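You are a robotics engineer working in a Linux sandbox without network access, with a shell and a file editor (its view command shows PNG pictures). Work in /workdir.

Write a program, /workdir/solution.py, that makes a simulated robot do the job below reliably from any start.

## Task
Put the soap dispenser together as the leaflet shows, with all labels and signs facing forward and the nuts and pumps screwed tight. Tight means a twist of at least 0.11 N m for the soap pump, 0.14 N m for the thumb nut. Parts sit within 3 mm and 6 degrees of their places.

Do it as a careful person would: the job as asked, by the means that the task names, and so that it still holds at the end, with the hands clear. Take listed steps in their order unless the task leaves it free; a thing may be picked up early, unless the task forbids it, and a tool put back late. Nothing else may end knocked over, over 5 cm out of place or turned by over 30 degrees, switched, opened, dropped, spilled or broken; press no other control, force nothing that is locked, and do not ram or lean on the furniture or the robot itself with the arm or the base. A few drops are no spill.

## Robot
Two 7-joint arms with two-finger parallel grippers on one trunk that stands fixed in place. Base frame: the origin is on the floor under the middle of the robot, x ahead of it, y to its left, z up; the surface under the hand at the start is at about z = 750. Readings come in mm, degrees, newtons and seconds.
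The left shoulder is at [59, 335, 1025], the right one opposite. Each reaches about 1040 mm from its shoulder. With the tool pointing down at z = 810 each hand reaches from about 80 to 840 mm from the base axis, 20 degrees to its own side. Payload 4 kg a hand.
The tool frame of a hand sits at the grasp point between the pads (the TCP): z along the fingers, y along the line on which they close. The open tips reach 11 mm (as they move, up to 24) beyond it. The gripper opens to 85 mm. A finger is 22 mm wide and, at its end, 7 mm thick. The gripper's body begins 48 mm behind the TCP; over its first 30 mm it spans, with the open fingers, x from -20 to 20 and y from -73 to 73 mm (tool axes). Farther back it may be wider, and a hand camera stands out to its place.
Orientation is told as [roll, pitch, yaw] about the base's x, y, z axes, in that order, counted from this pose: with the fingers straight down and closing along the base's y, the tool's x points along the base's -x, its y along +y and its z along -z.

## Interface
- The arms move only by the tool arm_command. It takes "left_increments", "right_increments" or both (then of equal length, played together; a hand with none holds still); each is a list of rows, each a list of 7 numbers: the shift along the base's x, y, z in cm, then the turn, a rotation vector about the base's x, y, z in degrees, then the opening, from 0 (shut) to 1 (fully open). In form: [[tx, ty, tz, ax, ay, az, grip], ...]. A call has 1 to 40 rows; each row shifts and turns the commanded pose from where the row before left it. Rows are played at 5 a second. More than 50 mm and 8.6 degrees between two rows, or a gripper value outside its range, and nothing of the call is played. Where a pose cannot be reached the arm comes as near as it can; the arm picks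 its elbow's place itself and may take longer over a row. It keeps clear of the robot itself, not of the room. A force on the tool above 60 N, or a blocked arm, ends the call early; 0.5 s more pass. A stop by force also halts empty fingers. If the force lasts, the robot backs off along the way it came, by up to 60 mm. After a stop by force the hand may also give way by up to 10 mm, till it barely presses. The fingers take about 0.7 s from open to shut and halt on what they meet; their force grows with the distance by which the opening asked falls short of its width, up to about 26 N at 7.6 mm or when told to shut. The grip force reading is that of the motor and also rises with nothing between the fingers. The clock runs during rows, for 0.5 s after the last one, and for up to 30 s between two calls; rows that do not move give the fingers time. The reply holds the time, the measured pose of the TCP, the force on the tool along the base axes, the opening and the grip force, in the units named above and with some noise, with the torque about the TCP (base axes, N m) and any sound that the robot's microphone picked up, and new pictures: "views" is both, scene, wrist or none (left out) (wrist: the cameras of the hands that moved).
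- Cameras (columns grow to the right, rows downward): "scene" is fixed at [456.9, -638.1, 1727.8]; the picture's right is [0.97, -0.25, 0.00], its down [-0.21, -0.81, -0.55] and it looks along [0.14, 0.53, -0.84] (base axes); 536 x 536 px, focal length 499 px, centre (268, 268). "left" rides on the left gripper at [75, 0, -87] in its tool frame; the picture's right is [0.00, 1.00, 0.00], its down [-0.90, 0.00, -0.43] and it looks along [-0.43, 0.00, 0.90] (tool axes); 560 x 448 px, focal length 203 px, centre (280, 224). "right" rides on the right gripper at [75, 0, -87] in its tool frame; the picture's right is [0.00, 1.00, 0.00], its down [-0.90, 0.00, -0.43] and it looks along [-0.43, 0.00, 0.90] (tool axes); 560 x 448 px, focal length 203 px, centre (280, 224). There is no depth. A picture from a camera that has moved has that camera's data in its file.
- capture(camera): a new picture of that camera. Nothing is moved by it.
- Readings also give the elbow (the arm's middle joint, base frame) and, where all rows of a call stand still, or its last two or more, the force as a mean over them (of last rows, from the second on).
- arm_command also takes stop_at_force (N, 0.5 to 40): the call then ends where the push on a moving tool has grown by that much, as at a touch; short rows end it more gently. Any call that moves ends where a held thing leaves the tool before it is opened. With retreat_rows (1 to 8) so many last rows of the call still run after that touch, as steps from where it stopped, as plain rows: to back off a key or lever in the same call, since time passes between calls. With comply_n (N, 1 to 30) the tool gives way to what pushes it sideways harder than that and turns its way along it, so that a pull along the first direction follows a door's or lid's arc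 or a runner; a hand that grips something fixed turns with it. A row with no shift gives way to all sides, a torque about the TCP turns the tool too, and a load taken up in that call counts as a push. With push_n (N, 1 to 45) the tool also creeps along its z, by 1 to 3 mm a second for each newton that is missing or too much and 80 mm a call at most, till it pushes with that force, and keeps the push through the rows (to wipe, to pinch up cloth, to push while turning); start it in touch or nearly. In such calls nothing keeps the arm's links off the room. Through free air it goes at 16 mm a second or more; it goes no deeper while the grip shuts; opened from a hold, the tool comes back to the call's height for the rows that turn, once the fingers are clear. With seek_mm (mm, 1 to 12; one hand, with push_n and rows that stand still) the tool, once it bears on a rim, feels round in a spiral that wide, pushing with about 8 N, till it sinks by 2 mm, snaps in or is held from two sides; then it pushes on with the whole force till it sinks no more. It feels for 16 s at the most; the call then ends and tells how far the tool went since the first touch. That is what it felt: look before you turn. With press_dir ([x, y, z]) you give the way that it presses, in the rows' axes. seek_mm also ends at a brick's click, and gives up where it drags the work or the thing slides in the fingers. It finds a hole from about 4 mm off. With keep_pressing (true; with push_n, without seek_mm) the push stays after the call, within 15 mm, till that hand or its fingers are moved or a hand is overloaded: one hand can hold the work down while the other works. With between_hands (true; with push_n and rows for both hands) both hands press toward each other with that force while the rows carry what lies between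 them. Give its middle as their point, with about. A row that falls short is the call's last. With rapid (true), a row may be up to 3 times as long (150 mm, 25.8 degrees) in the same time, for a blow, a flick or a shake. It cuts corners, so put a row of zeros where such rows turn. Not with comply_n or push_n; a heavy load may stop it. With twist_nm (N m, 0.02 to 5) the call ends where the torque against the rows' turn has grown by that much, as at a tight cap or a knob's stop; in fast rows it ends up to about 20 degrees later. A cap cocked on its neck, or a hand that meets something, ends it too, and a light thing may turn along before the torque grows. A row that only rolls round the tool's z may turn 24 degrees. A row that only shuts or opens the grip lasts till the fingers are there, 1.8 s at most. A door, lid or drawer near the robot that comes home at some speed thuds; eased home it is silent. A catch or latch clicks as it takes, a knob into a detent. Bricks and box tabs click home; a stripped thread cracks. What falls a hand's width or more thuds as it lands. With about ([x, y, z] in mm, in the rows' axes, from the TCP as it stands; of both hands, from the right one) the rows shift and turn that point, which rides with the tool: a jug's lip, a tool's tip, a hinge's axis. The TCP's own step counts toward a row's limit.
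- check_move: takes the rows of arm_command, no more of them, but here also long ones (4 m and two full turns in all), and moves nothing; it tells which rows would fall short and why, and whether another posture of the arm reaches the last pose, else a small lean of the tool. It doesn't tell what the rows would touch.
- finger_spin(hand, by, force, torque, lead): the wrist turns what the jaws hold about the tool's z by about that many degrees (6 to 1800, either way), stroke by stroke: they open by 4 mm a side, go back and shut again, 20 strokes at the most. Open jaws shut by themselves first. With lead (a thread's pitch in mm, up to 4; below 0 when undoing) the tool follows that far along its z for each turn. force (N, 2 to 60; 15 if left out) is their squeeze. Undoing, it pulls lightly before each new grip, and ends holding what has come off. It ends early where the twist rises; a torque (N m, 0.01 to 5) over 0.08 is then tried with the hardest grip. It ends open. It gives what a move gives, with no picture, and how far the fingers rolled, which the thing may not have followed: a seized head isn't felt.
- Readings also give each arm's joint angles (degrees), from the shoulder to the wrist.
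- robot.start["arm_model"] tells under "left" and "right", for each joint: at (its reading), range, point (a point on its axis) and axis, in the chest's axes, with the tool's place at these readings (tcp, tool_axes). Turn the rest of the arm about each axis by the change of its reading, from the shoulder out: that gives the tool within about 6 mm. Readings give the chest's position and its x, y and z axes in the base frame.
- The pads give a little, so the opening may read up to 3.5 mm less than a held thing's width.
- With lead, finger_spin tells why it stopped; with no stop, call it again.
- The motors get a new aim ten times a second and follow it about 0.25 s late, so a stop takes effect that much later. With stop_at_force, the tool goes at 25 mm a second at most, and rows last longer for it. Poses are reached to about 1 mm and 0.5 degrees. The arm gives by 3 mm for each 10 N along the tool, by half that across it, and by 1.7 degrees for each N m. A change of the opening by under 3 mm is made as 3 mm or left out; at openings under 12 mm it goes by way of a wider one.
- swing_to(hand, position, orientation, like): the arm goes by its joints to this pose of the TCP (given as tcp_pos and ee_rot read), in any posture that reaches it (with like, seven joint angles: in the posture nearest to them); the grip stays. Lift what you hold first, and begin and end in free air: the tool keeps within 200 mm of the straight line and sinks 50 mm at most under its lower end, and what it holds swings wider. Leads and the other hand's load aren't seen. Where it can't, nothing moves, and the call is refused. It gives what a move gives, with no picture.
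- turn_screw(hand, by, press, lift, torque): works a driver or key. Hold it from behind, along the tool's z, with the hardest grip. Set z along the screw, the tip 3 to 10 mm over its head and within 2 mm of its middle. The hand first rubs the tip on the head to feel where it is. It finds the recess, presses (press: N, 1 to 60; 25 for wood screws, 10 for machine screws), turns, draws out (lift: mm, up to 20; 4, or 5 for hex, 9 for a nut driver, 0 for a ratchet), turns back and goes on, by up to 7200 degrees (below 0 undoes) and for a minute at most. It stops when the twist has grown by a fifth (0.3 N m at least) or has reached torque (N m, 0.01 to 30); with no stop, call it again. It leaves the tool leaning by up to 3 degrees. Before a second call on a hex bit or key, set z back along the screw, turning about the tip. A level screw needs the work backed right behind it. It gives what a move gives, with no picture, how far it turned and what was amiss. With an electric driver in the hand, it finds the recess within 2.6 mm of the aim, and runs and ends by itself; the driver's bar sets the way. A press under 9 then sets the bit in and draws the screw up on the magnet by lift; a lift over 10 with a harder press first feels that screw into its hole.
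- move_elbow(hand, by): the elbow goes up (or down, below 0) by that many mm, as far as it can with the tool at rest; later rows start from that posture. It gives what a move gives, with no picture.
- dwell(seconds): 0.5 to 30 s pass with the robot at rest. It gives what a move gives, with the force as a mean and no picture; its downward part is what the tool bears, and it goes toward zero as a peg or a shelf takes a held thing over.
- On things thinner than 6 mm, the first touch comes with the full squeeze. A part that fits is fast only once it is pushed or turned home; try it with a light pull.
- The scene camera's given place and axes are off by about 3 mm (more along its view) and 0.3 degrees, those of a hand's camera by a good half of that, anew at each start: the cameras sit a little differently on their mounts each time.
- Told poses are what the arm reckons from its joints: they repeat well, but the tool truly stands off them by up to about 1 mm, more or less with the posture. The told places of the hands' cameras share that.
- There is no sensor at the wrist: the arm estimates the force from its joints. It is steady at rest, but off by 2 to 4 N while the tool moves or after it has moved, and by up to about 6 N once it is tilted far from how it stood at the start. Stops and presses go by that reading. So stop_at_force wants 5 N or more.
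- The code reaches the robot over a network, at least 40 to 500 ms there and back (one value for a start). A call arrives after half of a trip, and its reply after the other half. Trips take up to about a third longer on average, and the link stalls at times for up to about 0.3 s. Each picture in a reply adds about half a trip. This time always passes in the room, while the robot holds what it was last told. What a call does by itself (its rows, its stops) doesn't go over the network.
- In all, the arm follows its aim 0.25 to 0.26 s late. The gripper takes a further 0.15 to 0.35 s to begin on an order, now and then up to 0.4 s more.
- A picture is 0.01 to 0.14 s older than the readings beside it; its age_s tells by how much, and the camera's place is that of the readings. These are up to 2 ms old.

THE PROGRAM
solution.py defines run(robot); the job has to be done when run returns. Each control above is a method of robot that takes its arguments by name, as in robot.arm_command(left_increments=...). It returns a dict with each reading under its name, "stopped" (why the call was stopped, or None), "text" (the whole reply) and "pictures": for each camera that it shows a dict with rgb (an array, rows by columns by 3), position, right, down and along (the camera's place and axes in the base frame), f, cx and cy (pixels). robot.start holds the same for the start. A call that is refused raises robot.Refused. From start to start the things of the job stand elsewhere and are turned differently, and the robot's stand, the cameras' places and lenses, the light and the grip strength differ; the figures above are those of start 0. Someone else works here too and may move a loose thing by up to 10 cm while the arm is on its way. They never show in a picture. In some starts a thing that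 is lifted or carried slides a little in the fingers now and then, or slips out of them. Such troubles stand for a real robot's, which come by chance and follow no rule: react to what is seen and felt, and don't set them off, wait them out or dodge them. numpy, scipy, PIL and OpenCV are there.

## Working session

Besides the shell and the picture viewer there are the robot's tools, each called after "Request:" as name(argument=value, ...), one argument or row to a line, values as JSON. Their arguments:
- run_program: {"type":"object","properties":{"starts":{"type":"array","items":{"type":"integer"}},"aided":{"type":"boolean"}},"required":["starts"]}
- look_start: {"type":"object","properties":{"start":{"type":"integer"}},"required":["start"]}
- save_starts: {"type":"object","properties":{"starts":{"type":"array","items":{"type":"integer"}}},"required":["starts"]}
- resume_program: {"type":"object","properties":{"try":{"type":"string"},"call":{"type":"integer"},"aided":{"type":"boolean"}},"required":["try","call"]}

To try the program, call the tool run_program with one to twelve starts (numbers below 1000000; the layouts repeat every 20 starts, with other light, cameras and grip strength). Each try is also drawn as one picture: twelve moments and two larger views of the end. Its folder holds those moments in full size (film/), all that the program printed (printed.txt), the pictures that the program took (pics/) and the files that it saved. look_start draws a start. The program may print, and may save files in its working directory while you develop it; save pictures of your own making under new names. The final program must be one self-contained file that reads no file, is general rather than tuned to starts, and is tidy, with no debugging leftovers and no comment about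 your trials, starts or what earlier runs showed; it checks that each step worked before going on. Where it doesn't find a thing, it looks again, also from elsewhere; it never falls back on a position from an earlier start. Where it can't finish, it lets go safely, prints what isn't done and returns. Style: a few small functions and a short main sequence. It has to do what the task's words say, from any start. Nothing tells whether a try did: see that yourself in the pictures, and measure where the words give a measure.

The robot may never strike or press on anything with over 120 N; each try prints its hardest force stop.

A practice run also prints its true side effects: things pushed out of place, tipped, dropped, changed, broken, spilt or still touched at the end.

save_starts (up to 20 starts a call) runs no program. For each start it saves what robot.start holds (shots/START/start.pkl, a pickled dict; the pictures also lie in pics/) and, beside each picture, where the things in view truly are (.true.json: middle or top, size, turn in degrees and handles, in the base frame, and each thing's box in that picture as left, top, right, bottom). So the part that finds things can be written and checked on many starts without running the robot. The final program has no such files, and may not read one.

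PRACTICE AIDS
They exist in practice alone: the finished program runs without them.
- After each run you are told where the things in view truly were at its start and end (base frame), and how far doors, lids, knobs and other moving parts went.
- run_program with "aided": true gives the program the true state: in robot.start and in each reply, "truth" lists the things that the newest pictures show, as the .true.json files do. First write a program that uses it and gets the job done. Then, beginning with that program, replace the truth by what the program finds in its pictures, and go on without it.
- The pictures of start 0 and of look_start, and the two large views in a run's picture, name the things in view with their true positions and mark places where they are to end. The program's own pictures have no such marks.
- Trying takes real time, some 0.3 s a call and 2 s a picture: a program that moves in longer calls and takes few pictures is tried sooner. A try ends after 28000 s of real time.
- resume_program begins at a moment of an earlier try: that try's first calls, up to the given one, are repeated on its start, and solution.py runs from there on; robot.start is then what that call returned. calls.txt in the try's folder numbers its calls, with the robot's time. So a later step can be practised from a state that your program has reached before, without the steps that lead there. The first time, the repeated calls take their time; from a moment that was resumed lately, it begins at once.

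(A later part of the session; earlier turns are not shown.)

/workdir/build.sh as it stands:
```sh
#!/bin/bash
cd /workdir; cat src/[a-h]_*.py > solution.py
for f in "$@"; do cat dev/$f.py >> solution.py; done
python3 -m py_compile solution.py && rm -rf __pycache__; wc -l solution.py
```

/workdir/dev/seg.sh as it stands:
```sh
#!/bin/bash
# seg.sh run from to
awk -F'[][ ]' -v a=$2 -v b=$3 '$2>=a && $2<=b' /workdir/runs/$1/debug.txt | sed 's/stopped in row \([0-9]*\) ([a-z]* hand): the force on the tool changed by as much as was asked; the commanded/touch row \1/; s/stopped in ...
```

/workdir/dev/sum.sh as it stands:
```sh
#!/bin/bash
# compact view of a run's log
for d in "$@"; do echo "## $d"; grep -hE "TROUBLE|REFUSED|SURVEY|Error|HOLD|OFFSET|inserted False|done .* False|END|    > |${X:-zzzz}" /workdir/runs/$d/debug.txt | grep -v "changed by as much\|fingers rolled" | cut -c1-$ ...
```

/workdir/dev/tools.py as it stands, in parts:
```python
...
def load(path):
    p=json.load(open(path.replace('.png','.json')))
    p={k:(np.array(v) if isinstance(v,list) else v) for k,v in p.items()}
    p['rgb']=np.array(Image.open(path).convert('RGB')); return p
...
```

```bash
cd /workdir && ./build.sh debug && cat dev/mkresume.py && W=170 X="PLAN|=====" dev/sum.sh 049_start90 | head -70; cat tmp/h7.py
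```

```text
1448 solution.py
"""mkresume.py run 'part name' : appends the state at the start of that part to solution.py and prints the call"""
import sys,pickle,base64
m=pickle.load(open(f'/workdir/runs/{sys.argv[1]}/looks.pkl','rb'))['marks']
n,st=[(n,s) for n,s in m.items() if s['name']==sys.argv[2]][0]
open('/workdir/solution.py','a').write(f'''
import base64
_st = _pickle.loads(base64.b64decode({base64.b64encode(pickle.dumps(st))!r})); _S['n'] = {n}
_survey = Bench.survey
def _restore(b):
    Bench.survey = _survey; T = {{t.name: t for t in b.things}}
    for a, s in zip(b.arms, _st['arms']): vars(a).update(s)
    for t, s in zip(b.things, _st['things']): vars(t).update(s); t.base = T.get(s['base'])
    _S['skip'] = [p.name for p in b.parts][:[p.name for p in b.parts].index(_st['name'])]
    return True
Bench.survey = _restore
_persist = persist
def persist(b, name, *a): return name in _S.get('skip', ()) or _persist(b, name, *a)
''')
print('call',n)
## 049_start90
[0 0s] ===== survey
[0 0s] SURVEY
[30 85s] ===== done survey True
[30 85s] ===== shampoo refill
[43 150s] PLAN shampoo refill left grip [  0.    0.  133.2  -0.    0.  -90. ] to stand -70.0,16.0,12.0 y0.0 t0.0 rolls -38 56 1.0s
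[67 203s] ===== done shampoo refill True
[67 203s] ===== conditioner refill
[84 250s] PLAN conditioner refill left grip [   0.     0.   133.2   -0.     0.  -120. ] to stand 0.0,16.0,12.0 y0.0 t0.0 rolls -22 29 0.5s
[112 314s] ===== done conditioner refill True
[112 314s] ===== body wash refill
[127 355s] PLAN body wash refill left grip [   0.     0.   133.2   -0.     0.  -135. ] to stand 70.0,16.0,12.0 y0.0 t0.0 rolls -19 17 0.5s
[155 418s] ===== done body wash refill True
[155 418s] ===== lock plate
[159 433s] PLAN lock plate right grip [  0.   -0.   15.1   0.    0.  180. ] to stand 0.0,16.0,124.0 y180.0 t0.0 rolls 51 47 0.1s
[183 492s] ===== done lock plate True
[183 492s] ===== left thumb nut
[189 513s] PLAN left thumb nut right grip [  0.   19.8   9.  -90.    0.   90. ] to pump board 74.0,-60.0,14.3 y-90.0 t35.0 rolls 58 155 1.4s
[213 573s] PLAN left thumb nut right grip [ -0.    0.   26.8  -0.   -0.  -50. ] to stand -125.0,16.0,132.5 y0.0 t0.0 rolls -43 -13 2.0s
[219 593s] TROUBLE the left thumb nut is not where it was @ home_in<approach<pick<advance<persist<assemble
[224 606s] TROUBLE there is no room to take it @ drag<advance<persist<assemble<run<run
[228 632s] TROUBLE there is no room to take it @ drag<advance<persist<assemble<run<run
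[228 632s] ===== done left thumb nut False
[228 632s] ===== right thumb nut
[247 699s] PLAN right thumb nut right grip [   2.3    6.4   28.8  -28.2   10.3 -110. ] to stand 125.0,16.0,132.5 y90.0 t0.0 rolls 28 23 3.4s
[258 730s]    > arm_command r stopped in row 3 (right hand): the held thing left the tool; the commanded pose is now the measured  [511.5, -280.3, 894.1] F [-3.0, 0.5, -2
[258 730s] TROUBLE it slipped out of the fingers @ read<play<follow<rise<look_from<home_in<put<advance
[261 734s] SURVEY
[281 791s] PLAN right thumb nut left grip [  1.2   6.7  28.8 -29.5   5.2  80. ] to stand 125.0,16.0,132.5 y90.0 t0.0 rolls -71 -66 2.4s
[300 834s]    > arm_command l  heard: thud [407.5, -214.2, 911.4] F [-2.9, 0.6, 1.7] [-0.04, -0.33, 0.38] gap 32.4
[314 876s] TROUBLE there is no room to take it @ drag<advance<persist<assemble<run<run
[329 935s] TROUBLE there is no room to take it @ drag<advance<persist<assemble<run<run
[329 935s] ===== done right thumb nut False
[329 935s] ===== left thumb nut
[334 958s] TROUBLE there is no room to take it @ drag<advance<persist<assemble<run<run
[338 983s] TROUBLE there is no room to take it @ drag<advance<persist<assemble<run<run
[342 1009s] TROUBLE there is no room to take it @ drag<advance<persist<assemble<run<run
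[342 1009s] ===== done left thumb nut False
[342 1009s] ===== right thumb nut
[346 1034s] TROUBLE there is no room to take it @ drag<advance<persist<assemble<run<run
[363 1096s] TROUBLE there is no room to take it @ drag<advance<persist<assemble<run<run
[381 1158s] TROUBLE there is no room to take it @ drag<advance<persist<assemble<run<run
[381 1158s] ===== done right thumb nut False
[381 1158s] ===== left thumb nut
[386 1179s] TROUBLE there is no room to take it @ drag<advance<persist<assemble<run<run
[390 1204s] TROUBLE there is no room to take it @ drag<advance<persist<assemble<run<run
[394 1232s] TROUBLE there is no room to take it @ drag<advance<persist<assemble<run<run
[394 1232s] ===== done left thumb nut False
[394 1232s] ===== right thumb nut
[413 1311s] TROUBLE there is no room to take it @ drag<advance<persist<assemble<run<run
[427 1363s] TROUBLE there is no room to take it @ drag<advance<persist<assemble<run<run
[445 1432s] TROUBLE there is no room to take it @ drag<advance<persist<assemble<run<run
[445 1432s] ===== done right thumb nut False
[445 1432s] ===== left thumb nut
[450 1452s] TROUBLE there is no room to take it @ drag<advance<persist<assemble<run<run
[454 1478s] TROUBLE there is no room to take it @ drag<advance<persist<assemble<run<run
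[458 1502s] TROUBLE there is no room to take it @ drag<advance<persist<assemble<run<run
[458 1502s] ===== done left thumb nut False
[458 1502s] ===== right thumb nut
[477 1577s] TROUBLE there is no room to take it @ drag<advance<persist<assemble<run<run
[495 1639s] TROUBLE there is no room to take it @ drag<advance<persist<assemble<run<run
[509 1691s] TROUBLE there is no room to take it @ drag<advance<persist<assemble<run<run
[509 1691s] ===== done right thumb nut False
[509 1691s] ===== parking
[512 1705s] ===== done parking True
[512 1705s] END cpu 389
import sys,time; sys.path.insert(0,'/workdir/dev')
from reg import *
def show(b,t):
    t0=time.time(); p=b.plan(t)
    if not p: print(t.name,P(t.pose),'NONE','%.0fs'%(time.time()-t0),flush=True); return
    tool=t.pose@p.grip.pose; cloud=np.r_[b.cloud(t),apply(t.pose,t.shape.cloud)]
    print(t.name,P(t.pose),p.arm.side,attitude(tool)[3:].round(),'reach',p.grip.reach,'->',p.target.base.name,P(p.target.place),'room',crowding(backed(tool,p.grip.reach),p.grip.opening,cloud),crowding(tool,p.grip.opening,cloud,tool[:3,2]),'strain %.1f'%p.arm.strain(tool),'%.0fs'%(time.time()-t0),flush=True)
if __name__=='__main__':
    R=Run('049_start90'); b=R.bench(230); print(len(b.cloud()))
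    show(b,R.t['left thumb nut'])
    t=R.t['right thumb nut']; t.pose=frame((510.1,-288,755.8))@spin(179.3)@frame(turn=(28,0,0)); show(b,t)
    b=R.bench(316); show(b,R.t['right thumb nut'])
    b=R.bench(230); R.t['right thumb nut'].pose=None; t=R.t['left thumb nut']
    for x,y in product((0,35,80),(20,40,60)):
        t.pose=t.store.pose@frame((x,y,8)); print(x,y,end=' '); show(b,t)
```

```bash
cd /workdir && ./build.sh debug && python3 - <<'E'
import pickle
m=pickle.load(open('/workdir/runs/049_start90/looks.pkl','rb'))['marks']
for n,s in m.items(): print(n,s['name'])
E
python3 dev/mkresume.py 049_start90 'right thumb nut'; ls runs/049_start90 | head -20
```

```text
1448 solution.py
0 survey
30 shampoo refill
67 conditioner refill
112 body wash refill
155 lock plate
183 left thumb nut
228 right thumb nut
329 left thumb nut
342 right thumb nut
381 left thumb nut
394 right thumb nut
445 left thumb nut
458 right thumb nut
509 parking
call 228
calls.txt
debug.txt
film
film.png
looks.pkl
pics
printed.txt
solution.py
```

Request:
resume_program(
  try="049_start90",
  call=228,
  aided=true,
)

```text
start 90: the program ran to its end; ended at 2187 s after 593 calls; force stops 0; side effects: none; picture: runs/050_start90/film.png
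truly, at the start (base frame, mm): dispenser stand middle [387.0, -97.0, 817.0], turned -89.0 degrees; shampoo refill middle [447.0, 132.0, 825.0], turned -164.0 degrees; shampoo sign middle [380.0, 220.0, 772.0], turned -90.0 degrees; conditioner refill middle [495.0, 298.0, 825.0], turned -95.0 degrees; conditioner sign middle [380.0, 148.0, 772.0], turned -90.0 degrees; body wash refill middle [515.0, 220.0, 825.0], turned -87.0 degrees; body wash sign middle [380.0, 292.0, 772.0], turned -90.0 degrees; lock plate middle [539.0, -58.0, 774.0], turned -91.0 degrees; soap pump middle [487.0, -335.0, 842.0], turned -90.0 degrees; soap pump middle [487.0, -405.0, 842.0], turned -90.0 degrees; soap pump middle [487.0, -475.0, 842.0], turned -90.0 degrees; thumb nut middle [510.0, -286.0, 762.0], turned 179.0 degrees; thumb nut middle [357.0, -281.0, 761.0], turned -173.0 degrees; pump board middle [455.0, -405.0, 809.0], turned -90.0 degrees; refill board middle [455.0, 220.0, 758.0], turned -90.0 degrees; plate rest middle [539.0, -58.0, 760.0], turned -91.0 degrees
truly, at the end (base frame, mm): dispenser stand middle [388.0, -98.0, 817.0], turned -89.0 degrees; shampoo refill middle [401.0, -27.0, 829.0], turned -90.0 degrees; shampoo sign middle [350.0, -28.0, 776.0], turned -88.0 degrees; conditioner refill middle [403.0, -97.0, 829.0], turned -90.0 degrees; conditioner sign middle [352.0, -98.0, 776.0], turned -89.0 degrees; body wash refill middle [404.0, -167.0, 829.0], turned -90.0 degrees; body wash sign middle [354.0, -168.0, 776.0], turned -89.0 degrees; lock plate middle [403.0, -97.0, 872.0], turned -88.0 degrees; soap pump middle [393.0, -28.0, 855.0], turned -89.0 degrees; soap pump middle [396.0, -168.0, 855.0], turned -88.0 degrees; soap pump middle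 [395.0, -97.0, 855.0], turned -88.0 degrees; thumb nut middle [406.0, -222.0, 883.0], turned 139.0 degrees; thumb nut middle [475.0, -422.0, 765.0], turned -158.0 degrees; pump board middle [455.0, -405.0, 809.0], turned -90.0 degrees
right thumb nut: the right thumb nut has been moved
right thumb nut: it slipped out of the fingers
right thumb nut: the right thumb nut has been moved
The dispenser is complete.
```

```bash
cd /workdir && W=190 X="PLAN|FINAL|picked" dev/sum.sh 050_start90 | head -30; sed -i 's/if s\[.name.\]==sys.argv\[2\]\]\[0\]/if s["name"]==sys.argv[2]][int(sys.argv[3]) if len(sys.argv)>3 else 0]/' dev/mkresume.py; ./build.sh debug; python3 dev/mkresume.py 049_start90 'left thumb nut' 1
```

```text
## 050_start90
[247 702s] PLAN right thumb nut right grip [  0.   -0.   26.8   0.    0.  100. ]  to pump board 70.0,-60.0,8.0 y116.6 t0.0 rolls 27 -49 12.5s
[251 731s] TROUBLE the right thumb nut has been moved @ home_in<approach<pick<advance<persist<persist
[262 763s] PLAN right thumb nut right grip [-0.  -0.  26.8  0.  -0.  80. ]  to pump board -70.0,-60.0,8.0 y-45.2 t0.0 rolls 24 105 8.6s
[272 800s]  picked right thumb nut r 511.1,-275.2,787.3 lean -25,3 yaw -98 roll 37/33 gap 22.0
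[273 802s]    > arm_command r stopped in row 3 (right hand): the held thing left the tool; the commanded pose is now the measured  [510.7, -275.3, 894.4] F [-2.1, 1.8, 0.0] [-0.35, -0.41, 0.
[273 802s] TROUBLE it slipped out of the fingers @ read<play<follow<rise<look_from<home_in<put<advance
[276 806s] SURVEY
[301 898s] PLAN right thumb nut right grip [   3.2   18.3   14.   -73.9   13.  -100. ]  to pump board 74.0,-60.0,14.3 y-90.3 t35.0 rolls 64 -22 6.6s
[305 916s] TROUBLE the right thumb nut has been moved @ home_in<approach<pick<advance<persist<persist
[305 916s] ===== done right thumb nut False
[314 952s] PLAN right thumb nut right grip [   3.2   18.3   14.   -73.9   13.  -100. ]  to pump board 4.0,-60.0,14.3 y-90.0 t35.0 rolls 74 -18 5.5s
[324 983s]  picked right thumb nut r 525.5,-204.8,787.6 lean 18,3 yaw -113 roll 68/73 gap 21.6
[327 991s]  look r 393.0,-416.5,979.0 lean 40,-10 yaw 84 roll -29/-40 HOLD change [-1.1  0.   0.1] [-0.  -4.2  0.1] held ERR [ 0.3 -0.8 -0.8] y-18 T30
[339 1019s] PLAN right thumb nut right grip [-0.  -0.  26.8  0.  -0.  70. ]  to stand 125.0,16.0,132.5 y-135.0 t0.0 rolls 64 -2 7.0s
[348 1049s]  picked right thumb nut r 394.3,-409.8,791.3 lean 0,0 yaw -109 roll 82/65 gap 21.6
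[446 1247s] FINAL nut -0.0
[453 1261s] PLAN shampoo pump right grip [ -0.    0.   25.6  -0.   -0.  -60. ]  to stand -70.0,16.0,138.0 y0.0 t0.0 rolls 21 -18 5.1s
[462 1288s]  picked shampoo pump r 495.8,-333.8,1002.1 lean 0,-0 yaw -150 roll 24/23 gap 32.0
[523 1420s] FINAL shampoo pump True [ 0.1  0.  -0.1] [-0.   0.  -0.2] ERR [0.3 0.8 0.9] y0 T0
[529 1443s] PLAN conditioner pump right grip [  0.    0.   25.6  -0.    0.  -90. ]  to stand 0.0,16.0,138.0 y0.0 t0.0 rolls 9 -42 4.0s
[538 1469s]  picked conditioner pump r 494.9,-475.4,1001.6 lean -0,0 yaw -180 roll 22/12 gap 32.0
[547 1496s]    > arm_command r stopped in row 2 (right hand): it sank and bears again, or is held from two sides; the commanded pos the right tool went since the first touch: [-3.0, -1.9, -9
[601 1608s] FINAL conditioner pump True [ 1.3 -0.  -0.6] [-0.  -0.  -0.1] ERR [0.4 0.2 0.4] y-0 T0
[605 1626s] PLAN body wash pump right grip [  0.    0.   25.6  -0.    0.  -90. ]  to stand 70.0,16.0,138.0 y0.0 t0.0 rolls 1 -34 5.0s
[614 1654s]  picked body wash pump r 495.6,-404.8,1002.3 lean -0,-0 yaw -179 roll 2/3 gap 32.0
[623 1681s]    > arm_command r stopped in row 2 (right hand): it sank and bears again, or is held from two sides; the commanded pos the right tool went since the first touch: [-0.4, -3.0, -9
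[677 1795s] FINAL body wash pump True [ 0.1  0.  -0.6] [-0.   0.   0.2] ERR [1.1 1.5 0.4] y-0 T0
[688 1831s] PLAN shampoo sign right grip [-0.  -6.8 33.3 24.  -0.  90. ]  to stand -70.0,-35.0,12.0 y0.0 t0.0 rolls 82 47 0.4s
[700 1862s]  picked shampoo sign r 372.2,221.1,805.0 lean 0,-24 yaw 0 roll 76/83 gap 52.0
1448 solution.py
call 329
```

```bash
cd /workdir && dev/seg.sh 050_start90 228 330 200 | grep -v "unwind\|   ->" | head -90
```

```text
[228 0s] ===== survey
[228 0s] ===== done survey True
[228 0s] ===== right thumb nut
[230 634s]  look r 474.6,-238.6,974.5 lean 0,0 yaw -51 roll 105/108
[232 639s]  look r 568.9,-266.5,974.2 lean -0,-0 yaw -161 roll 11/5
[232 639s]   find pump board 2 v True q 0.76/0.76 n1 455.4,-404.8,750.0 y-90.0 t0.0 ERR [0.4 0.2 0. ] y0 T0 0.1s
[232 639s]   find right thumb nut 2 v True q 0.67/0.67 n1 511.4,-285.4,758.0 y-0.1 t0.0 ERR [ 1.4 -0.4  3. ] y-179 T27 0.2s
[232 639s] IN_PLACE right thumb nut False [  67.4  104.1 -118. ] [-0.  -0.  88.4]
[232 639s]   orient right thumb nut False 75 72 70 70 m 0 0 0 0 0 510.5,-287.8,756.5 y-178.3 t29.9 ERR [0.4 0.7 0.5] y3 T27
[235 651s]  look r 533.2,-229.9,834.2 lean 0,0 yaw -111 roll 48/48
[235 651s]   find pump board 3 v True q 0.76/0.76 n1 455.3,-404.8,750.0 y-90.0 t0.0 ERR [0.3 0.2 0. ] y0 T0 0.1s
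[235 651s]   find right thumb nut 3 v True q 0.69/0.69 n1 510.4,-288.0,756.1 y-177.3 t29.8 ERR [0.2 0.5 0.2] y4 T27 0.3s
[235 651s] IN_PLACE right thumb nut False [  69.9  103.  -119.9] [ 23.6 -23.  -86.6]
[235 651s]   orient right thumb nut False 69 68 67 67 m 0 0 0 0 0 514.1,-280.5,761.0 y-33.6 t90.0 ERR [ 0.2 -1.3 -1. ] y147 T27
[239 666s]  look r 563.0,-316.9,890.6 lean 0,-0 yaw 149 roll -27/-41
[239 666s]   find pump board 4 v True q 0.75/0.75 n1 455.1,-404.7,750.0 y-90.0 t0.0 ERR [0.1 0.3 0. ] y-0 T0 0.1s
[239 666s]   find right thumb nut 4 v True q 0.58/0.58 n1 513.8,-280.6,761.0 y-32.3 t90.0 ERR [ 0.1 -1.6 -1. ] y149 T27 0.2s
[239 666s] IN_PLACE right thumb nut False [  62.7  106.6 -115. ] [82.  43.8 43.8]
[239 666s]   orient right thumb nut False 70 67 67 67 m 0 0 0 0 0 509.6,-287.7,755.2 y150.8 t23.9 ERR [ 0.2  0.  -0.4] y-28 T27
[243 681s]  look r 453.7,-268.7,918.6 lean 0,-0 yaw -16 roll 137/145
[243 681s]   find pump board 5 v True q 0.74/0.74 n1 455.3,-404.3,750.0 y-90.1 t0.0 ERR [0.3 0.7 0. ] y-0 T0 0.2s
[243 681s]   find right thumb nut 5 v True q 0.74/0.74 n1 509.7,-287.5,755.4 y151.8 t23.8 ERR [ 0.3  0.2 -0.2] y-27 T27 0.4s
[243 681s] IN_PLACE right thumb nut False [  69.4  102.3 -120.6] [  21.2  -19.6 -119.1]
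[243 681s]   orient right thumb nut False 74 73 72 70 m 0 0 0 0 0 509.7,-287.5,755.5 y152.7 t23.8 ERR [ 0.3  0.3 -0.1] y-26 T27
[247 702s]  look r 567.6,-266.4,835.1 lean 0,-0 yaw -161 roll 11/3
[247 702s]   find pump board 6 v True q 0.74/0.74 n1 455.4,-404.3,750.0 y-90.1 t0.0 ERR [0.4 0.7 0. ] y-0 T0 0.2s
[247 702s]   find right thumb nut 6 v True q 0.74/0.74 n1 509.7,-287.6,755.7 y154.0 t23.7 ERR [0.2 0.1 0.1] y-25 T27 0.4s
[247 702s] IN_PLACE right thumb nut False [  69.6  102.3 -120.3] [  21.4  -18.8 -116.9]
[247 702s]   orient right thumb nut False 75 74 72 71 m 0 0 0 0 0 509.8,-287.6,755.7 y154.8 t23.6 ERR [0.2 0.1 0.1] y-24 T27
[247 702s] IN_PLACE right thumb nut False [  69.5  102.4 -120.3] [  21.5  -18.4 -116.2]
[247 702s] IN_PLACE right thumb nut False [  69.5  102.4 -120.3] [  21.5  -18.4 -116.2]
[247 702s] PLAN right thumb nut right grip [  0.   -0.   26.8   0.    0.  100. ]  to pump board 70.0,-60.0,8.0 y116.6 t0.0 rolls 27 -49 12.5s
[251 731s]  look r 511.3,-277.2,976.2 lean -23,3 yaw -107 roll 43/40
[251 731s]   find right thumb nut 1 v True q 0.68/0.68 n1 509.4,-284.5,758.0 y153.3 t0.0 ERR [-0.6  0.5  3. ] y-26 T27 0.1s
[251 731s] TROUBLE the right thumb nut has been moved @ home_in<approach<pick<advance<persist<persist
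[253 735s]  look r 471.4,-238.1,974.5 lean 0,-0 yaw -51 roll 106/109
[255 739s]  look r 566.0,-264.8,974.2 lean -0,0 yaw -160 roll 11/5
[255 739s]   find pump board 2 v True q 0.77/0.77 n1 455.1,-404.8,750.0 y-90.0 t0.0 ERR [0.1 0.2 0. ] y-0 T0 0.1s
[255 739s]   find right thumb nut 2 v True q 0.65/0.65 n1 511.2,-285.0,758.0 y153.3 t0.0 ERR [1.2 0.  3. ] y-26 T27 0.1s
[255 739s] IN_PLACE right thumb nut False [  66.9  103.9 -118. ] [   0.    -0.  -118.1]
[255 739s]   orient right thumb nut False 78 72 71 68 m 0 0 0 0 0 510.2,-287.9,756.9 y-178.6 t30.1 ERR [0.1 0.6 1. ] y2 T27
[258 749s]  look r 530.7,-228.7,862.8 lean -0,0 yaw -111 roll 49/48
[258 749s]   find pump board 3 v True q 0.77/0.77 n1 455.2,-404.8,750.0 y-90.0 t0.0 ERR [ 0.2  0.2 -0. ] y-0 T0 0.1s
[258 749s]   find right thumb nut 3 v True q 0.72/0.72 n1 510.2,-288.0,756.5 y-177.9 t30.1 ERR [0.1 0.5 0.5] y3 T27 0.3s
[258 749s] IN_PLACE right thumb nut False [  70.   102.8 -119.5] [ 23.7 -23.3 -87.2]
[258 749s]   orient right thumb nut False 72 72 70 68 m 0 0 0 0 0 510.3,-288.1,756.3 y-177.3 t30.1 ERR [0.1 0.4 0.4] y4 T27
[262 763s]  look r 561.4,-315.2,891.0 lean 0,-0 yaw 150 roll -26/-40
[262 763s]   find pump board 4 v True q 0.76/0.76 n1 455.2,-404.7,750.0 y-90.0 t0.0 ERR [ 0.2  0.3 -0. ] y-0 T0 0.1s
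[262 763s]   find right thumb nut 4 v True q 0.73/0.73 n1 510.3,-288.2,756.2 y-176.7 t30.0 ERR [0.1 0.3 0.3] y4 T27 0.2s
[262 763s] IN_PLACE right thumb nut False [  70.2  102.9 -119.8] [ 24.  -22.9 -86. ]
[262 763s]   orient right thumb nut True 74 73 69 68 m 0 0 0 0 0 510.1,-288.2,756.1 y-178.9 t29.9 ERR [0.  0.3 0.2] y2 T27
[262 763s] IN_PLACE right thumb nut False [  70.1  102.7 -119.9] [ 23.5 -23.5 -88.2]
[262 763s] IN_PLACE right thumb nut False [  70.1  102.7 -119.9] [ 23.5 -23.5 -88.2]
[262 763s] PLAN right thumb nut right grip [-0.  -0.  26.8  0.  -0.  80. ]  to pump board -70.0,-60.0,8.0 y-45.2 t0.0 rolls 24 105 8.6s
[266 784s]  look r 510.8,-274.2,977.2 lean -30,-1 yaw -99 roll 44/41
[266 784s]   find right thumb nut 1 v True q 0.69/0.69 n1 509.2,-286.7,755.8 y179.7 t25.4 ERR [-0.4  1.2  0.1] y1 T27 0.1s
[269 795s]  look r 510.9,-275.1,816.3 lean -25,3 yaw -99 roll 38/34
[269 795s]   find right thumb nut 2 v True q 0.65/0.65 n1 509.1,-286.8,755.4 y-178.9 t25.3 ERR [-0.6  1.2 -0.3] y2 T27 0.2s
[272 800s]  picked right thumb nut r 511.1,-275.2,787.3 lean -25,3 yaw -98 roll 37/33 gap 22.0
[273 802s]    > r stopped in row 3 (right hand): the held thing left the tool; the commanded pose is now the measured  [510.7, -275.3, 894.4] F [-2.1, 1.8, 0.0] [-0.35, -0.41, 0.12] gap 0.0
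[273 802s] TROUBLE it slipped out of the fingers @ read<play<follow<rise<look_from<home_in<put<advance
[273 802s]  let go r 510.7,-275.3,894.4 lean -25,2 yaw -98 roll 44/41 None
[276 806s] SURVEY
[280 814s]  look l 449.1,119.4,1059.9 lean -0,-0 yaw 90 roll -58/-55
[282 818s]  look l 540.3,259.9,1060.3 lean -0,0 yaw -180 roll 6/14
[284 822s]  look l 450.1,329.2,1060.3 lean -0,0 yaw -90 roll 84/97
[288 830s]  look r 449.5,-119.7,1060.2 lean 0,0 yaw -90 roll 58/55
[290 834s]  look r 538.8,-260.0,1059.8 lean 0,-0 yaw -180 roll -6/-14
[292 838s]  look r 449.5,-329.7,1060.2 lean 0,0 yaw 90 roll -85/-97
[292 838s]   find stand 6 v True q 0.67/0.67 n1 387.2,-96.5,750.0 y-88.5 t0.0 ERR [0.2 0.5 0.5] y0 T0 0.5s
[292 838s]   find stand 6 v True q 0.67/0.67 n1 387.3,-96.5,750.0 y-88.5 t0.0 ERR [0.3 0.5 0.5] y0 T0 0.5s
[292 838s]   find refill board 6 v True q 0.66/0.66 n1 454.1,221.1,750.0 y-89.8 t0.0  0.2s
[292 838s]   find pump board 6 v True q 0.81/0.81 n1 455.8,-405.0,750.0 y-89.8 t0.0 ERR [ 0.8  0.  -0. ] y0 T0 0.2s
[292 838s]   find leaflet 6 v True q 0.74/0.74 n1 751.0,-158.9,750.0 y-89.9 t0.0 ERR [ 0.   2.1 -0. ] y0 T0 0.1s
[292 838s]   find left thumb nut 6 v True q 0.87/0.87 n1 475.6,-422.4,758.0 y-0.4 t0.0 ERR [ 0.6 -0.4 -0. ] y158 T0 0.5s
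[292 838s]   find right thumb nut 6 v True q 0.00/0.73 n14 525.3,-196.0,754.7 y-0.6 t0.0 ERR [1.3 2.  0.7] y15 T86 3.9s
[292 838s]   find shampoo pump 6 v True q 0.74/0.74 n1 495.6,-334.8,867.8 y-90.5 t0.0 ERR [ 1.1  0.3 -0.2] y-1 T0 0.5s
[292 838s]   find conditioner pump 6 v True q 0.72/0.72 n1 496.0,-474.8,867.6 y-90.9 t0.0 ERR [ 1.5  0.3 -0.4] y-1 T0 0.2s
[292 838s]   find body wash pump 6 v True q 0.76/0.76 n1 495.8,-404.8,867.7 y-90.1 t0.0 ERR [ 1.3  0.2 -0.3] y-0 T0 0.2s
[292 838s]   find shampoo sign 6 v True q 0.74/0.74 n1 379.2,220.8,758.0 y-89.8 t0.0 ERR [-0.8  0.8 -0. ] y0 T0 0.5s
[292 838s]   find conditioner sign 6 v True q 0.73/0.73 n1 379.4,148.8,758.0 y-89.8 t0.0 ERR [-0.6  0.8 -0. ] y0 T0 0.6s
[292 838s]   find body wash sign 6 v True q 0.74/0.74 n1 378.9,292.8,758.0 y-89.8 t0.0 ERR [-1.1  0.8  0. ] y0 T0 0.5s
[292 838s] IN_PLACE left thumb nut False [ 453.1   63.9 -118. ] [-0.  -0.  88.1]
[292 838s]   orient left thumb nut True 88 88 88 88 m 0 0 0 0 0 475.6,-422.6,756.7 y-0.1 t0.0 ERR [ 0.6 -0.6 -1.3] y158 T0
[292 838s] IN_PLACE left thumb nut False [ 453.2   64.  -119.3] [-0.  -0.  88.4]
[292 838s] IN_PLACE right thumb nut False [ -22.   119.4 -121.3] [-0.  -0.  87.9]
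[292 838s]   orient right thumb nut False 77 76 75 75 m 0 0 0 0 0 527.5,-190.2,761.0 y-23.7 t90.0 ERR [ 0.7  1.4 -0. ] y-8 T86
[292 838s] IN_PLACE right thumb nut False [ -27.7  121.8 -115. ] [79.4 50.4 50.4]
[292 838s]   orient shampoo pump True 74 68 67 66 m 0 0 0 0 0 495.6,-334.8,867.8 y-90.5 t0.0 ERR [ 1.1  0.3 -0.2] y-1 T0
[292 838s] IN_PLACE shampoo pump False [311.   86.1 -14.2] [-0. -0. -2.]
```

Request:
resume_program(
  try="049_start90",
  call=329,
  aided=true,
)

```text
start 90: the program ran to its end; ended at 1846 s after 268 calls; force stops 0; side effects: none; picture: runs/051_start90/film.png
truly, at the start (base frame, mm): dispenser stand middle [387.0, -97.0, 817.0], turned -89.0 degrees; shampoo refill middle [447.0, 132.0, 825.0], turned -164.0 degrees; shampoo sign middle [380.0, 220.0, 772.0], turned -90.0 degrees; conditioner refill middle [495.0, 298.0, 825.0], turned -95.0 degrees; conditioner sign middle [380.0, 148.0, 772.0], turned -90.0 degrees; body wash refill middle [515.0, 220.0, 825.0], turned -87.0 degrees; body wash sign middle [380.0, 292.0, 772.0], turned -90.0 degrees; lock plate middle [539.0, -58.0, 774.0], turned -91.0 degrees; soap pump middle [487.0, -335.0, 842.0], turned -90.0 degrees; soap pump middle [487.0, -405.0, 842.0], turned -90.0 degrees; soap pump middle [487.0, -475.0, 842.0], turned -90.0 degrees; thumb nut middle [510.0, -286.0, 762.0], turned 179.0 degrees; thumb nut middle [357.0, -281.0, 761.0], turned -173.0 degrees; pump board middle [455.0, -405.0, 809.0], turned -90.0 degrees; refill board middle [455.0, 220.0, 758.0], turned -90.0 degrees; plate rest middle [539.0, -58.0, 760.0], turned -91.0 degrees
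truly, at the end (base frame, mm): dispenser stand middle [388.0, -96.0, 817.0], turned -89.0 degrees; shampoo refill middle [402.0, -26.0, 829.0], turned -88.0 degrees; shampoo sign middle [380.0, 220.0, 772.0], turned -90.0 degrees; conditioner refill middle [403.0, -95.0, 829.0], turned -88.0 degrees; conditioner sign middle [380.0, 148.0, 772.0], turned -90.0 degrees; body wash refill middle [405.0, -166.0, 829.0], turned -89.0 degrees; body wash sign middle [380.0, 292.0, 772.0], turned -90.0 degrees; lock plate middle [404.0, -95.0, 872.0], turned -89.0 degrees; soap pump middle [491.0, -330.0, 842.0], turned -90.0 degrees; soap pump middle [491.0, -400.0, 842.0], turned -90.0 degrees; soap pump middle [491.0, -470.0, 842.0], turned -90.0 degrees; thumb nut middle [468.0, -328.0, 769.0], turned 42.0 degrees; thumb nut middle [401.0, 29.0, 883.0], turned -85.0 degrees; pump board middle [460.0, -399.0, 809.0], turned -90.0 degrees
right thumb nut: the fingers did not close on it
right thumb nut: there is no room to take it
right thumb nut: there is no room to take it
right thumb nut: there is no room to take it
right thumb nut: there is no room to take it
right thumb nut: there is no room to take it
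right thumb nut: there is no room to take it
right thumb nut: there is no room to take it
right thumb nut: there is no room to take it
right thumb nut: there is no room to take it
right thumb nut: there is no room to take it
right thumb nut: there is no room to take it
Not done: right thumb nut, shampoo pump, conditioner pump, body wash pump, shampoo sign, conditioner sign, body wash sign
```

```bash
cd /workdir && W=200 X="PLAN|FINAL|picked|DRAG" dev/sum.sh 051_start90 | head -24; ls runs/051_start90/film | head -20
```

```text
## 051_start90
[334 953s] PLAN left thumb nut right grip [-10.6  -6.1  26.3  22.5 -39.   30. ] REACH to stand -125.0,16.0,132.5 y180.0 t0.0 rolls 5 -54 7.2s
[344 989s]  picked left thumb nut r 462.7,-428.3,788.2 lean 23,-39 yaw 31 roll 6/5 gap 21.6
[348 998s]  look r 405.6,18.4,977.1 lean 39,23 yaw 122 roll -75/-62 HOLD change [1.3 0.1 1.1] [-0.1 -4.2  0.1] held ERR [ 1.  -0.3  1.1] y163 T2
[447 1200s] FINAL nut 0.5
[467 1275s] PLAN right thumb nut right grip [-14.3  17.   12.  -68.9 -57.9 -50. ] REACH to pump board 70.0,-67.0,19.0 y-180.0 t90.0 rolls -89 -120 5.1s
[478 1313s]    > arm_command r stopped in row 2 (right hand): the held thing left the tool; the commanded pose is now the measured  [445.8, -355.9, 785.6] F [1.3, -1.1, -1.5] [0.25, -0.01, 0.23] gap 0
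[479 1314s] TROUBLE the fingers did not close on it @ grasp<pick<advance<persist<persist<assemble
[496 1372s] DRAG right thumb nut 462.7,-322.2,769.0 y46.2 t90.0
[496 1372s] TROUBLE there is no room to take it @ drag<advance<persist<persist<assemble<run
[501 1402s] DRAG right thumb nut 463.4,-322.4,769.0 y42.0 t90.0
[501 1402s] TROUBLE there is no room to take it @ drag<advance<persist<persist<assemble<run
[501 1402s] ===== done right thumb nut False
[512 1448s] DRAG right thumb nut 471.8,-331.5,769.0 y-133.3 t90.0
[512 1448s] TROUBLE there is no room to take it @ drag<advance<persist<persist<assemble<run
[530 1514s] DRAG right thumb nut 462.9,-321.5,769.0 y47.3 t90.0
[530 1514s] TROUBLE there is no room to take it @ drag<advance<persist<persist<assemble<run
[535 1542s] DRAG right thumb nut 463.2,-321.9,769.0 y44.8 t90.0
[535 1542s] TROUBLE there is no room to take it @ drag<advance<persist<persist<assemble<run
[535 1542s] ===== done right thumb nut False
[539 1567s] DRAG right thumb nut 463.3,-321.6,769.0 y43.6 t90.0
[539 1567s] TROUBLE there is no room to take it @ drag<advance<persist<persist<assemble<run
[543 1591s] DRAG right thumb nut 463.5,-321.8,769.0 y42.3 t90.0
[543 1591s] TROUBLE there is no room to take it @ drag<advance<persist<persist<assemble<run
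00_631s.png
01_707s.png
02_791s.png
03_833s.png
04_945s.png
05_1051s.png
06_1167s.png
07_1298s.png
08_1440s.png
09_1527s.png
10_1703s.png
11_1846s.png
```

View /workdir/runs/051_start90/film.png

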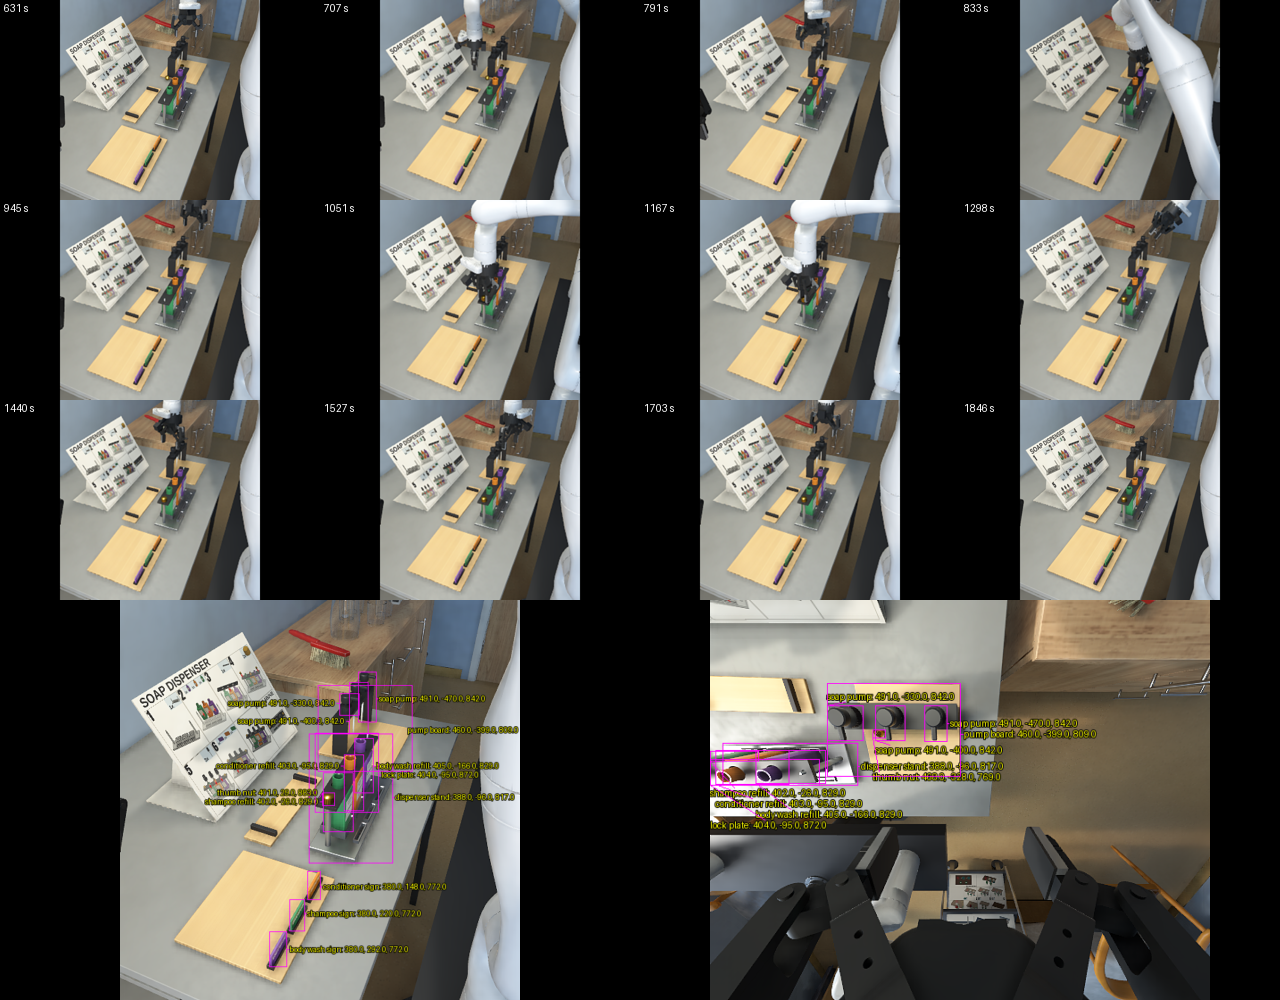

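```bash
cd /workdir && cat dev/ed.py dev/rp.py dev/reg.py dev/noroom.py; dev/seg.sh 051_start90 447 500 200 | grep -v "unwind\|   ->\|IN_PLACE\|pump board" | tail -40
```

```text
import glob
def sub(key,*pairs):
    p=glob.glob(f'/workdir/src/{key}_*.py')[0] if len(key)==1 else key; s=open(p).read()
    for a,b in zip(pairs[::2],pairs[1::2]):
        assert s.count(a)==1,(s.count(a),a)
        s=s.replace(a,b)
    open(p,'w').write(s)
def cut(key,a,b,new):
    p=glob.glob(f'/workdir/src/{key}_*.py')[0] if len(key)==1 else key; s=open(p).read()
    assert s.count(a)==1,(s.count(a),a)
    i=s.index(a); j=s.index(b,i+1) if b else len(s)
    open(p,'w').write(s[:i]+new+s[j:])
"""replay helpers: R=Run('018_start0'); R.view(n); R.bench(n)"""
import sys,pickle,types,glob,json
sys.path.insert(0,'/workdir/dev')
from off import *
ns={}; source('abcdefgh',ns); globals().update({k:v for k,v in ns.items() if not k.startswith('__')})
_start=pickle.load(open('/workdir/shots/0/start.pkl','rb'))
class Run:
    def __init__(s,name):
        s.dir=f'/workdir/runs/{name}'; d=pickle.load(open(s.dir+'/looks.pkl','rb')); s.looks={l['n']:l for l in d['looks']}; s.calls=d['calls']
        F=sorted((f[:-4] for f in glob.glob(s.dir+'/pics/*.png')),key=lambda f:int(f.split('/')[-1].split('_')[0])); s.files=dict(zip(list(s.looks)[::-1],F[::-1]))
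        s.b=Bench(types.SimpleNamespace(start=_start,Refused=KeyError)); s.t={t.name:t for t in s.b.things}
    def view(s,n,load=True,mount=None):
        l=s.looks[n]; f=s.files[n]; p=json.load(open(f+'.json')); p['rgb']=np.array(Image.open(f+'.png').convert('RGB'))
        last=[k for k in s.looks.values() if k['side']==l['side']][-1]
        a=types.SimpleNamespace(side=l['side'],tool=l['tool'],gap=l['gap'],mount=last['mount'] if mount is None else mount,white=last['white']); v=View(a,p); v.l=l
        if load and l['held']: v.load=[(s.t[l['held']].shape,l['poses'][l['held']])]
        return v
    def bench(s,n):
        l=s.looks[n]
        for k,p in l['poses'].items(): s.t[k].pose=p
        for a in s.b.arms: a.part=s.t[l['held']] if l['held'] and a.side==l['side'] else None
        return s.b
    def draw(s,n,names=(),size=(700,560),focus=None,g=.8,pad=25,after=False):
        v=s.view(n,False); b=s.bench(n); P=[]
        if after:
            m=min([k for k in s.looks if k>n],default=n); b=s.bench(m)
        for k in names:
            t=s.t[k]; P.append(v.contour(t.shape,t.pose,b.others(t))[0])
        P=np.concatenate(P) if P else np.zeros((0,3))
        if focus is None:
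            F=apply(v.camera,np.array([[-280,-224,v.focal],[280,224,v.focal]])); pad=0
        else: F=apply(s.t[focus].pose,s.t[focus].shape.cloud)
        return crop(v,F,size,pad,g,False,P if len(P) else None,str(n))
def P(T): return '%.1f,%.1f,%.1f y%.1f t%.1f' % (*T[:3, 3], np.degrees(np.arctan2(T[1, 0], T[0, 0])), np.degrees(np.arccos(np.clip(T[2, 2], -1, 1))))
"""offline regression: reg.py hold|find runs..."""
import sys,re; sys.path.insert(0,'/workdir/dev')
from rp import *
import rp
MID = {STAND: (0, 0, 67.5), BOTTLE: (0, 0, 67.5), PLATE: (0, 0, 4), NUT: (0, 0, 7), PUMP: (0, -7.5, -26), SIGN: (0, 0, 14), BOARD: (0, 0, 8), RACK: (0, 0, 59), LEAFLET: (0, 0, 133), REST: (0, 0, 10)}
def err(t,pose,truth):
    key='soap pump' if t.shape is PUMP else 'thumb nut' if t.shape is NUT else t.name
    c=apply(pose,MID[t.shape]); T=[u for u in truth if key in u['name']]
    if not T: return None
    u=min(T,key=lambda u:norm(c-u['centre'])); tilt=np.degrees(np.arccos(np.clip(pose[2,2],-1,1)))
    y=wrap(np.degrees(np.arctan2(pose[1,0],pose[0,0]))-u['yaw']); y={NUT:0,PLATE:wrap(2*y)/2,SIGN:wrap(2*y)/2,BOTTLE:wrap(4*y)/4}.get(t.shape,y)*(u['tilt']<30)
    return np.r_[c-u['centre'],y,tilt-(min(u['tilt'],180-u['tilt']) if t.shape is PLATE else u['tilt'])]
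def bad(e): return bool(e is not None and (norm(e[:2])>2.3 or abs(e[2])>2.5 or abs(e[3])>3.5 or abs(e[4])>3))
np.set_printoptions(precision=1,suppress=True,linewidth=200)
def holds(run,only=''):
    R=Run(run)
    for n,l in R.looks.items():
        if not l['held'] or only not in l['held']: continue
        t=R.t[l['held']]; v=R.view(n,False); t.pose=old=l['tool']@l['before']
        a=types.SimpleNamespace(part=t,tool=l['tool'],hold=l['before'],gap=l['gap']); Arm.check_hold(a,v)
        s=[fit(t.shape,p,[v],[],l['tool'],(0.2,0.2,0.2,.01,.01,.01))[0] for p in (old,t.pose)]; e0,e1=err(t,old,l['truth']),err(t,t.pose,l['truth'])
        if max(apart(old,t.pose))>.01 or bad(e1) or max(apart(l['hold'],l['before']))>.01: print(run[4:],n,t.name,'n%d'%len(v.contour(t.shape,old,[])[0]),'%.2f %.2f'%tuple(s),e0,e1,'BAD'*bad(e1),flush=True)
def episodes(run):
    R=Run(run); N=list(R.looks); picked=set(); seen=set()
    for line in open(R.dir+'/debug.txt'):
        if m:=re.match(r'\[(\d+) \d+s\]  picked (.*) [lr] -?\d',line): picked.add(m[2])
        if m:=re.match(r'\[(\d+) \d+s\]   find (.*) (\d+) v',line):
            n,name,k=int(m[1]),m[2],int(m[3]); i=N.index(n) if n in N else None
            if i is None or i<12 or not R.t[name].loose or R.looks[n]['poses'][name] is None or (n,name) in seen: continue
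            seen.add((n,name)); L=N[i-k+1:i+1]; b=R.bench(n); t=R.t[name]; t.pose=R.looks[L[0]]['poses'][name]; t.origin=t.pose if name in picked else None
            if t.pose is not None: yield R,b,t,L
def finds(run,only='',top=1300):
    tot=nb=0
    for R,b,t,L in episodes(run):
        if only not in t.name or L[-1]>top: continue
        V=[R.view(n) for n in L]; q,p=judge(t,t.pose,V,b.others(t)); truth=sum((R.looks[n]['truth'] for n in L),[]); e0,e=err(t,t.pose,truth),err(t,p,truth); tot+=1
        if bad(e) or q<.5: nb+=1; print(run[4:],L[-1],t.name,len(L),'v q%.2f'%q,e0,e,'BAD'*bad(e),flush=True)
    print(run,nb,'of',tot)
if __name__=='__main__':
    for r in sys.argv[3:]: dict(hold=holds,find=finds)[sys.argv[1]](r,sys.argv[2])
"""noroom.py filter runs...: replans where there was no room"""
import sys,time; sys.path.insert(0,'/workdir/dev')
from reg import *
def stuck(runs,only=''):
    for run in runs:
        R=Run(run); name=None; seen=set()
        for l in open(R.dir+'/debug.txt'):
            if m:=re.match(r'\[\d+ \d+s\] ===== (?!done)(.*)',l): name=m[1]
            if 'no room' in l and name not in seen and re.search(only,name):
                seen.add(name); n=int(l[1:].split()[0]); nx=min(k for k in R.looks if k>n); b=R.bench(nx); t=R.t[name]; t.origin=t.pose
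                if t.pose is not None: yield R,b,t,n
if __name__=='__main__':
    for R,b,t,n in stuck(sys.argv[2:],sys.argv[1]):
        cloud=b.cloud(t); free=[(g,crowding(t.pose@g.pose,g.opening,np.r_[cloud,apply(t.pose,t.shape.cloud)])) for g in t.grips]; free=[(g,c) for g,c in free if c<np.inf]
        reach=[(g,c) for g,c in free if min(a.strain(t.pose@g.pose) for a in b.arms)<np.inf]; t0=time.time()
        try: p=b.plan(t); r='%s %s -> %s %s'%(p.arm.side,attitude(t.pose@p.grip.pose)[3:].round(),p.target.base.name,P(p.target.place))+' w%d room %.0f'%(p.grip.width,dict((id(g),c) for g,c in free)[id(p.grip)])
        except AttributeError: r='NONE'
        print(R.dir[-2:],n,t.name,P(t.pose),'free',len(free),'reach',len(reach),r,'%.0fs'%(time.time()-t0),flush=True)
[447 1200s] FINAL nut 0.5
[447 1200s]  screwed l 399.4,29.9,940.2 lean -0,-0 yaw 61 roll -76/-70
[447 1200s] ===== done left thumb nut True
[447 1200s] ===== right thumb nut
[447 1200s]  let go l 399.4,29.9,940.2 lean -0,-0 yaw 61 roll -76/-70 None
[454 1213s]  look r 464.6,-422.4,974.6 lean -0,0 yaw 81 roll -76/-94
[456 1220s]  look r 442.5,-310.8,974.9 lean -0,-0 yaw -59 roll 113/109
[456 1220s]   find right thumb nut 2 v True q 0.02/0.65 n13 455.1,-339.9,758.0 y0.2 t0.0 ERR [-0.9  2.1 -4. ] y-31 T86 2.0s
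[456 1220s]   orient right thumb nut False 66 65 65 65 m 0 0 0 0 0 455.1,-339.9,758.0 y0.3 t0.0 ERR [-0.9  2.1 -4. ] y-31 T86
[459 1236s]  look r 432.5,-406.6,921.2 lean -0,0 yaw 46 roll -109/-132
[459 1236s]   find right thumb nut 3 v True q 0.55/0.55 n13 455.2,-339.9,758.0 y0.5 t0.0 ERR [-0.8  2.1 -4. ] y-31 T86 2.8s
[459 1236s]   orient right thumb nut False 68 64 61 58 m -1 0 -0 0 -9 460.3,-345.5,767.3 y-140.3 t90.0 ERR [-0.2  1.9 -1.7] y-171 T86
[463 1258s]  look r 418.0,-339.3,867.0 lean 0,-0 yaw -24 roll 146/145
[463 1258s]   find right thumb nut 4 v True q 0.74/0.74 n1 460.2,-345.5,769.0 y-137.6 t90.0 ERR [-0.5  1.7 -0. ] y-169 T86 0.2s
[463 1258s]   orient right thumb nut False 74 74 72 71 m -0 -1 5 -1 -0 450.8,-336.4,769.0 y49.1 t90.0 ERR [0.1 1.  0. ] y18 T86
[467 1275s]  look r 531.4,-351.2,892.5 lean 0,0 yaw -169 roll 19/5
[467 1275s]   find right thumb nut 5 v True q 0.73/0.73 n1 451.5,-336.4,769.0 y44.0 t90.0 ERR [ 0.3  0.6 -0. ] y13 T86 0.3s
[467 1275s]   orient right thumb nut False 76 73 73 72 m 4 2 4 -0 -0 451.5,-336.3,769.0 y43.3 t90.0 ERR [ 0.3  0.6 -0. ] y12 T86
[471 1297s]  look r 410.3,-391.3,982.9 lean 27,-29 yaw -47 roll -142/-156
[471 1297s]   find right thumb nut 1 v True q 0.62/0.62 n1 449.2,-337.4,769.0 y41.3 t90.0 ERR [-2.2 -0.7  0. ] y10 T86 0.1s
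[474 1306s]  look r 408.2,-390.3,846.1 lean 27,-30 yaw -49 roll -105/-111
[474 1306s]   find right thumb nut 2 v True q 0.71/0.71 n1 449.2,-337.0,769.0 y39.7 t90.0 ERR [-2.3 -0.4  0. ] y9 T86 0.2s
[478 1313s]    > r stopped in row 2 (right hand): the held thing left the tool; the commanded pose is now the measured  [445.8, -355.9, 785.6] F [1.3, -1.1, -1.5] [0.25, -0.01, 0.23] gap 0.0
[479 1314s] TROUBLE the fingers did not close on it @ grasp<pick<advance<persist<persist<assemble
[483 1324s]  look r 449.8,-401.6,974.7 lean 0,-0 yaw 86 roll -75/-92
[485 1331s]  look r 419.8,-291.8,974.5 lean -0,-0 yaw -55 roll 115/110
[485 1331s]   find right thumb nut 2 v True q 0.40/0.70 n13 467.4,-326.0,758.0 y0.1 t0.0 ERR [-0.6  2.  -4. ] y-42 T86 1.7s
[485 1331s]   orient right thumb nut False 71 70 70 70 m 0 0 0 0 0 467.4,-326.0,758.0 y0.1 t0.0 ERR [-0.6  2.  -4. ] y-42 T86
[488 1341s]  look r 478.3,-288.0,921.1 lean 0,-0 yaw -114 roll 59/51
[488 1341s]   find right thumb nut 3 v True q 0.61/0.61 n1 467.3,-326.0,758.0 y0.2 t0.0 ERR [-0.7  2.  -4. ] y-42 T86 0.2s
[488 1341s]   orient right thumb nut False 69 68 68 66 m 0 0 0 0 0 463.8,-322.1,767.5 y38.8 t90.0 ERR [ 0.2  0.4 -1.5] y-3 T86
[492 1354s]  look r 416.0,-388.3,947.6 lean -0,-0 yaw 51 roll -107/-130
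[492 1354s]   find right thumb nut 4 v True q 0.73/0.73 n1 462.7,-322.4,769.0 y45.6 t90.0 ERR [-0.3  0.7  0. ] y4 T86 0.2s
[492 1354s]   orient right thumb nut False 77 76 73 72 m 2 2 2 0 0 462.5,-322.4,769.0 y46.6 t90.0 ERR [-0.4  0.8  0. ] y5 T86
[496 1372s]  look r 397.1,-321.8,866.4 lean 0,-0 yaw -19 roll 156/146
[496 1372s]   find right thumb nut 5 v True q 0.73/0.73 n1 462.7,-322.2,769.0 y46.3 t90.0 ERR [-0.3  1.  -0. ] y4 T86 0.3s
[496 1372s]   orient right thumb nut True 78 78 73 72 m 6 6 6 0 0 462.7,-322.2,769.0 y46.2 t90.0 ERR [-0.3  1.  -0. ] y4 T86
[496 1372s] DRAG right thumb nut 462.7,-322.2,769.0 y46.2 t90.0
[496 1372s] TROUBLE there is no room to take it @ drag<advance<persist<persist<assemble<run
[499 1395s]  look r 464.4,-385.8,974.0 lean -0,0 yaw 87 roll -73/-94
```

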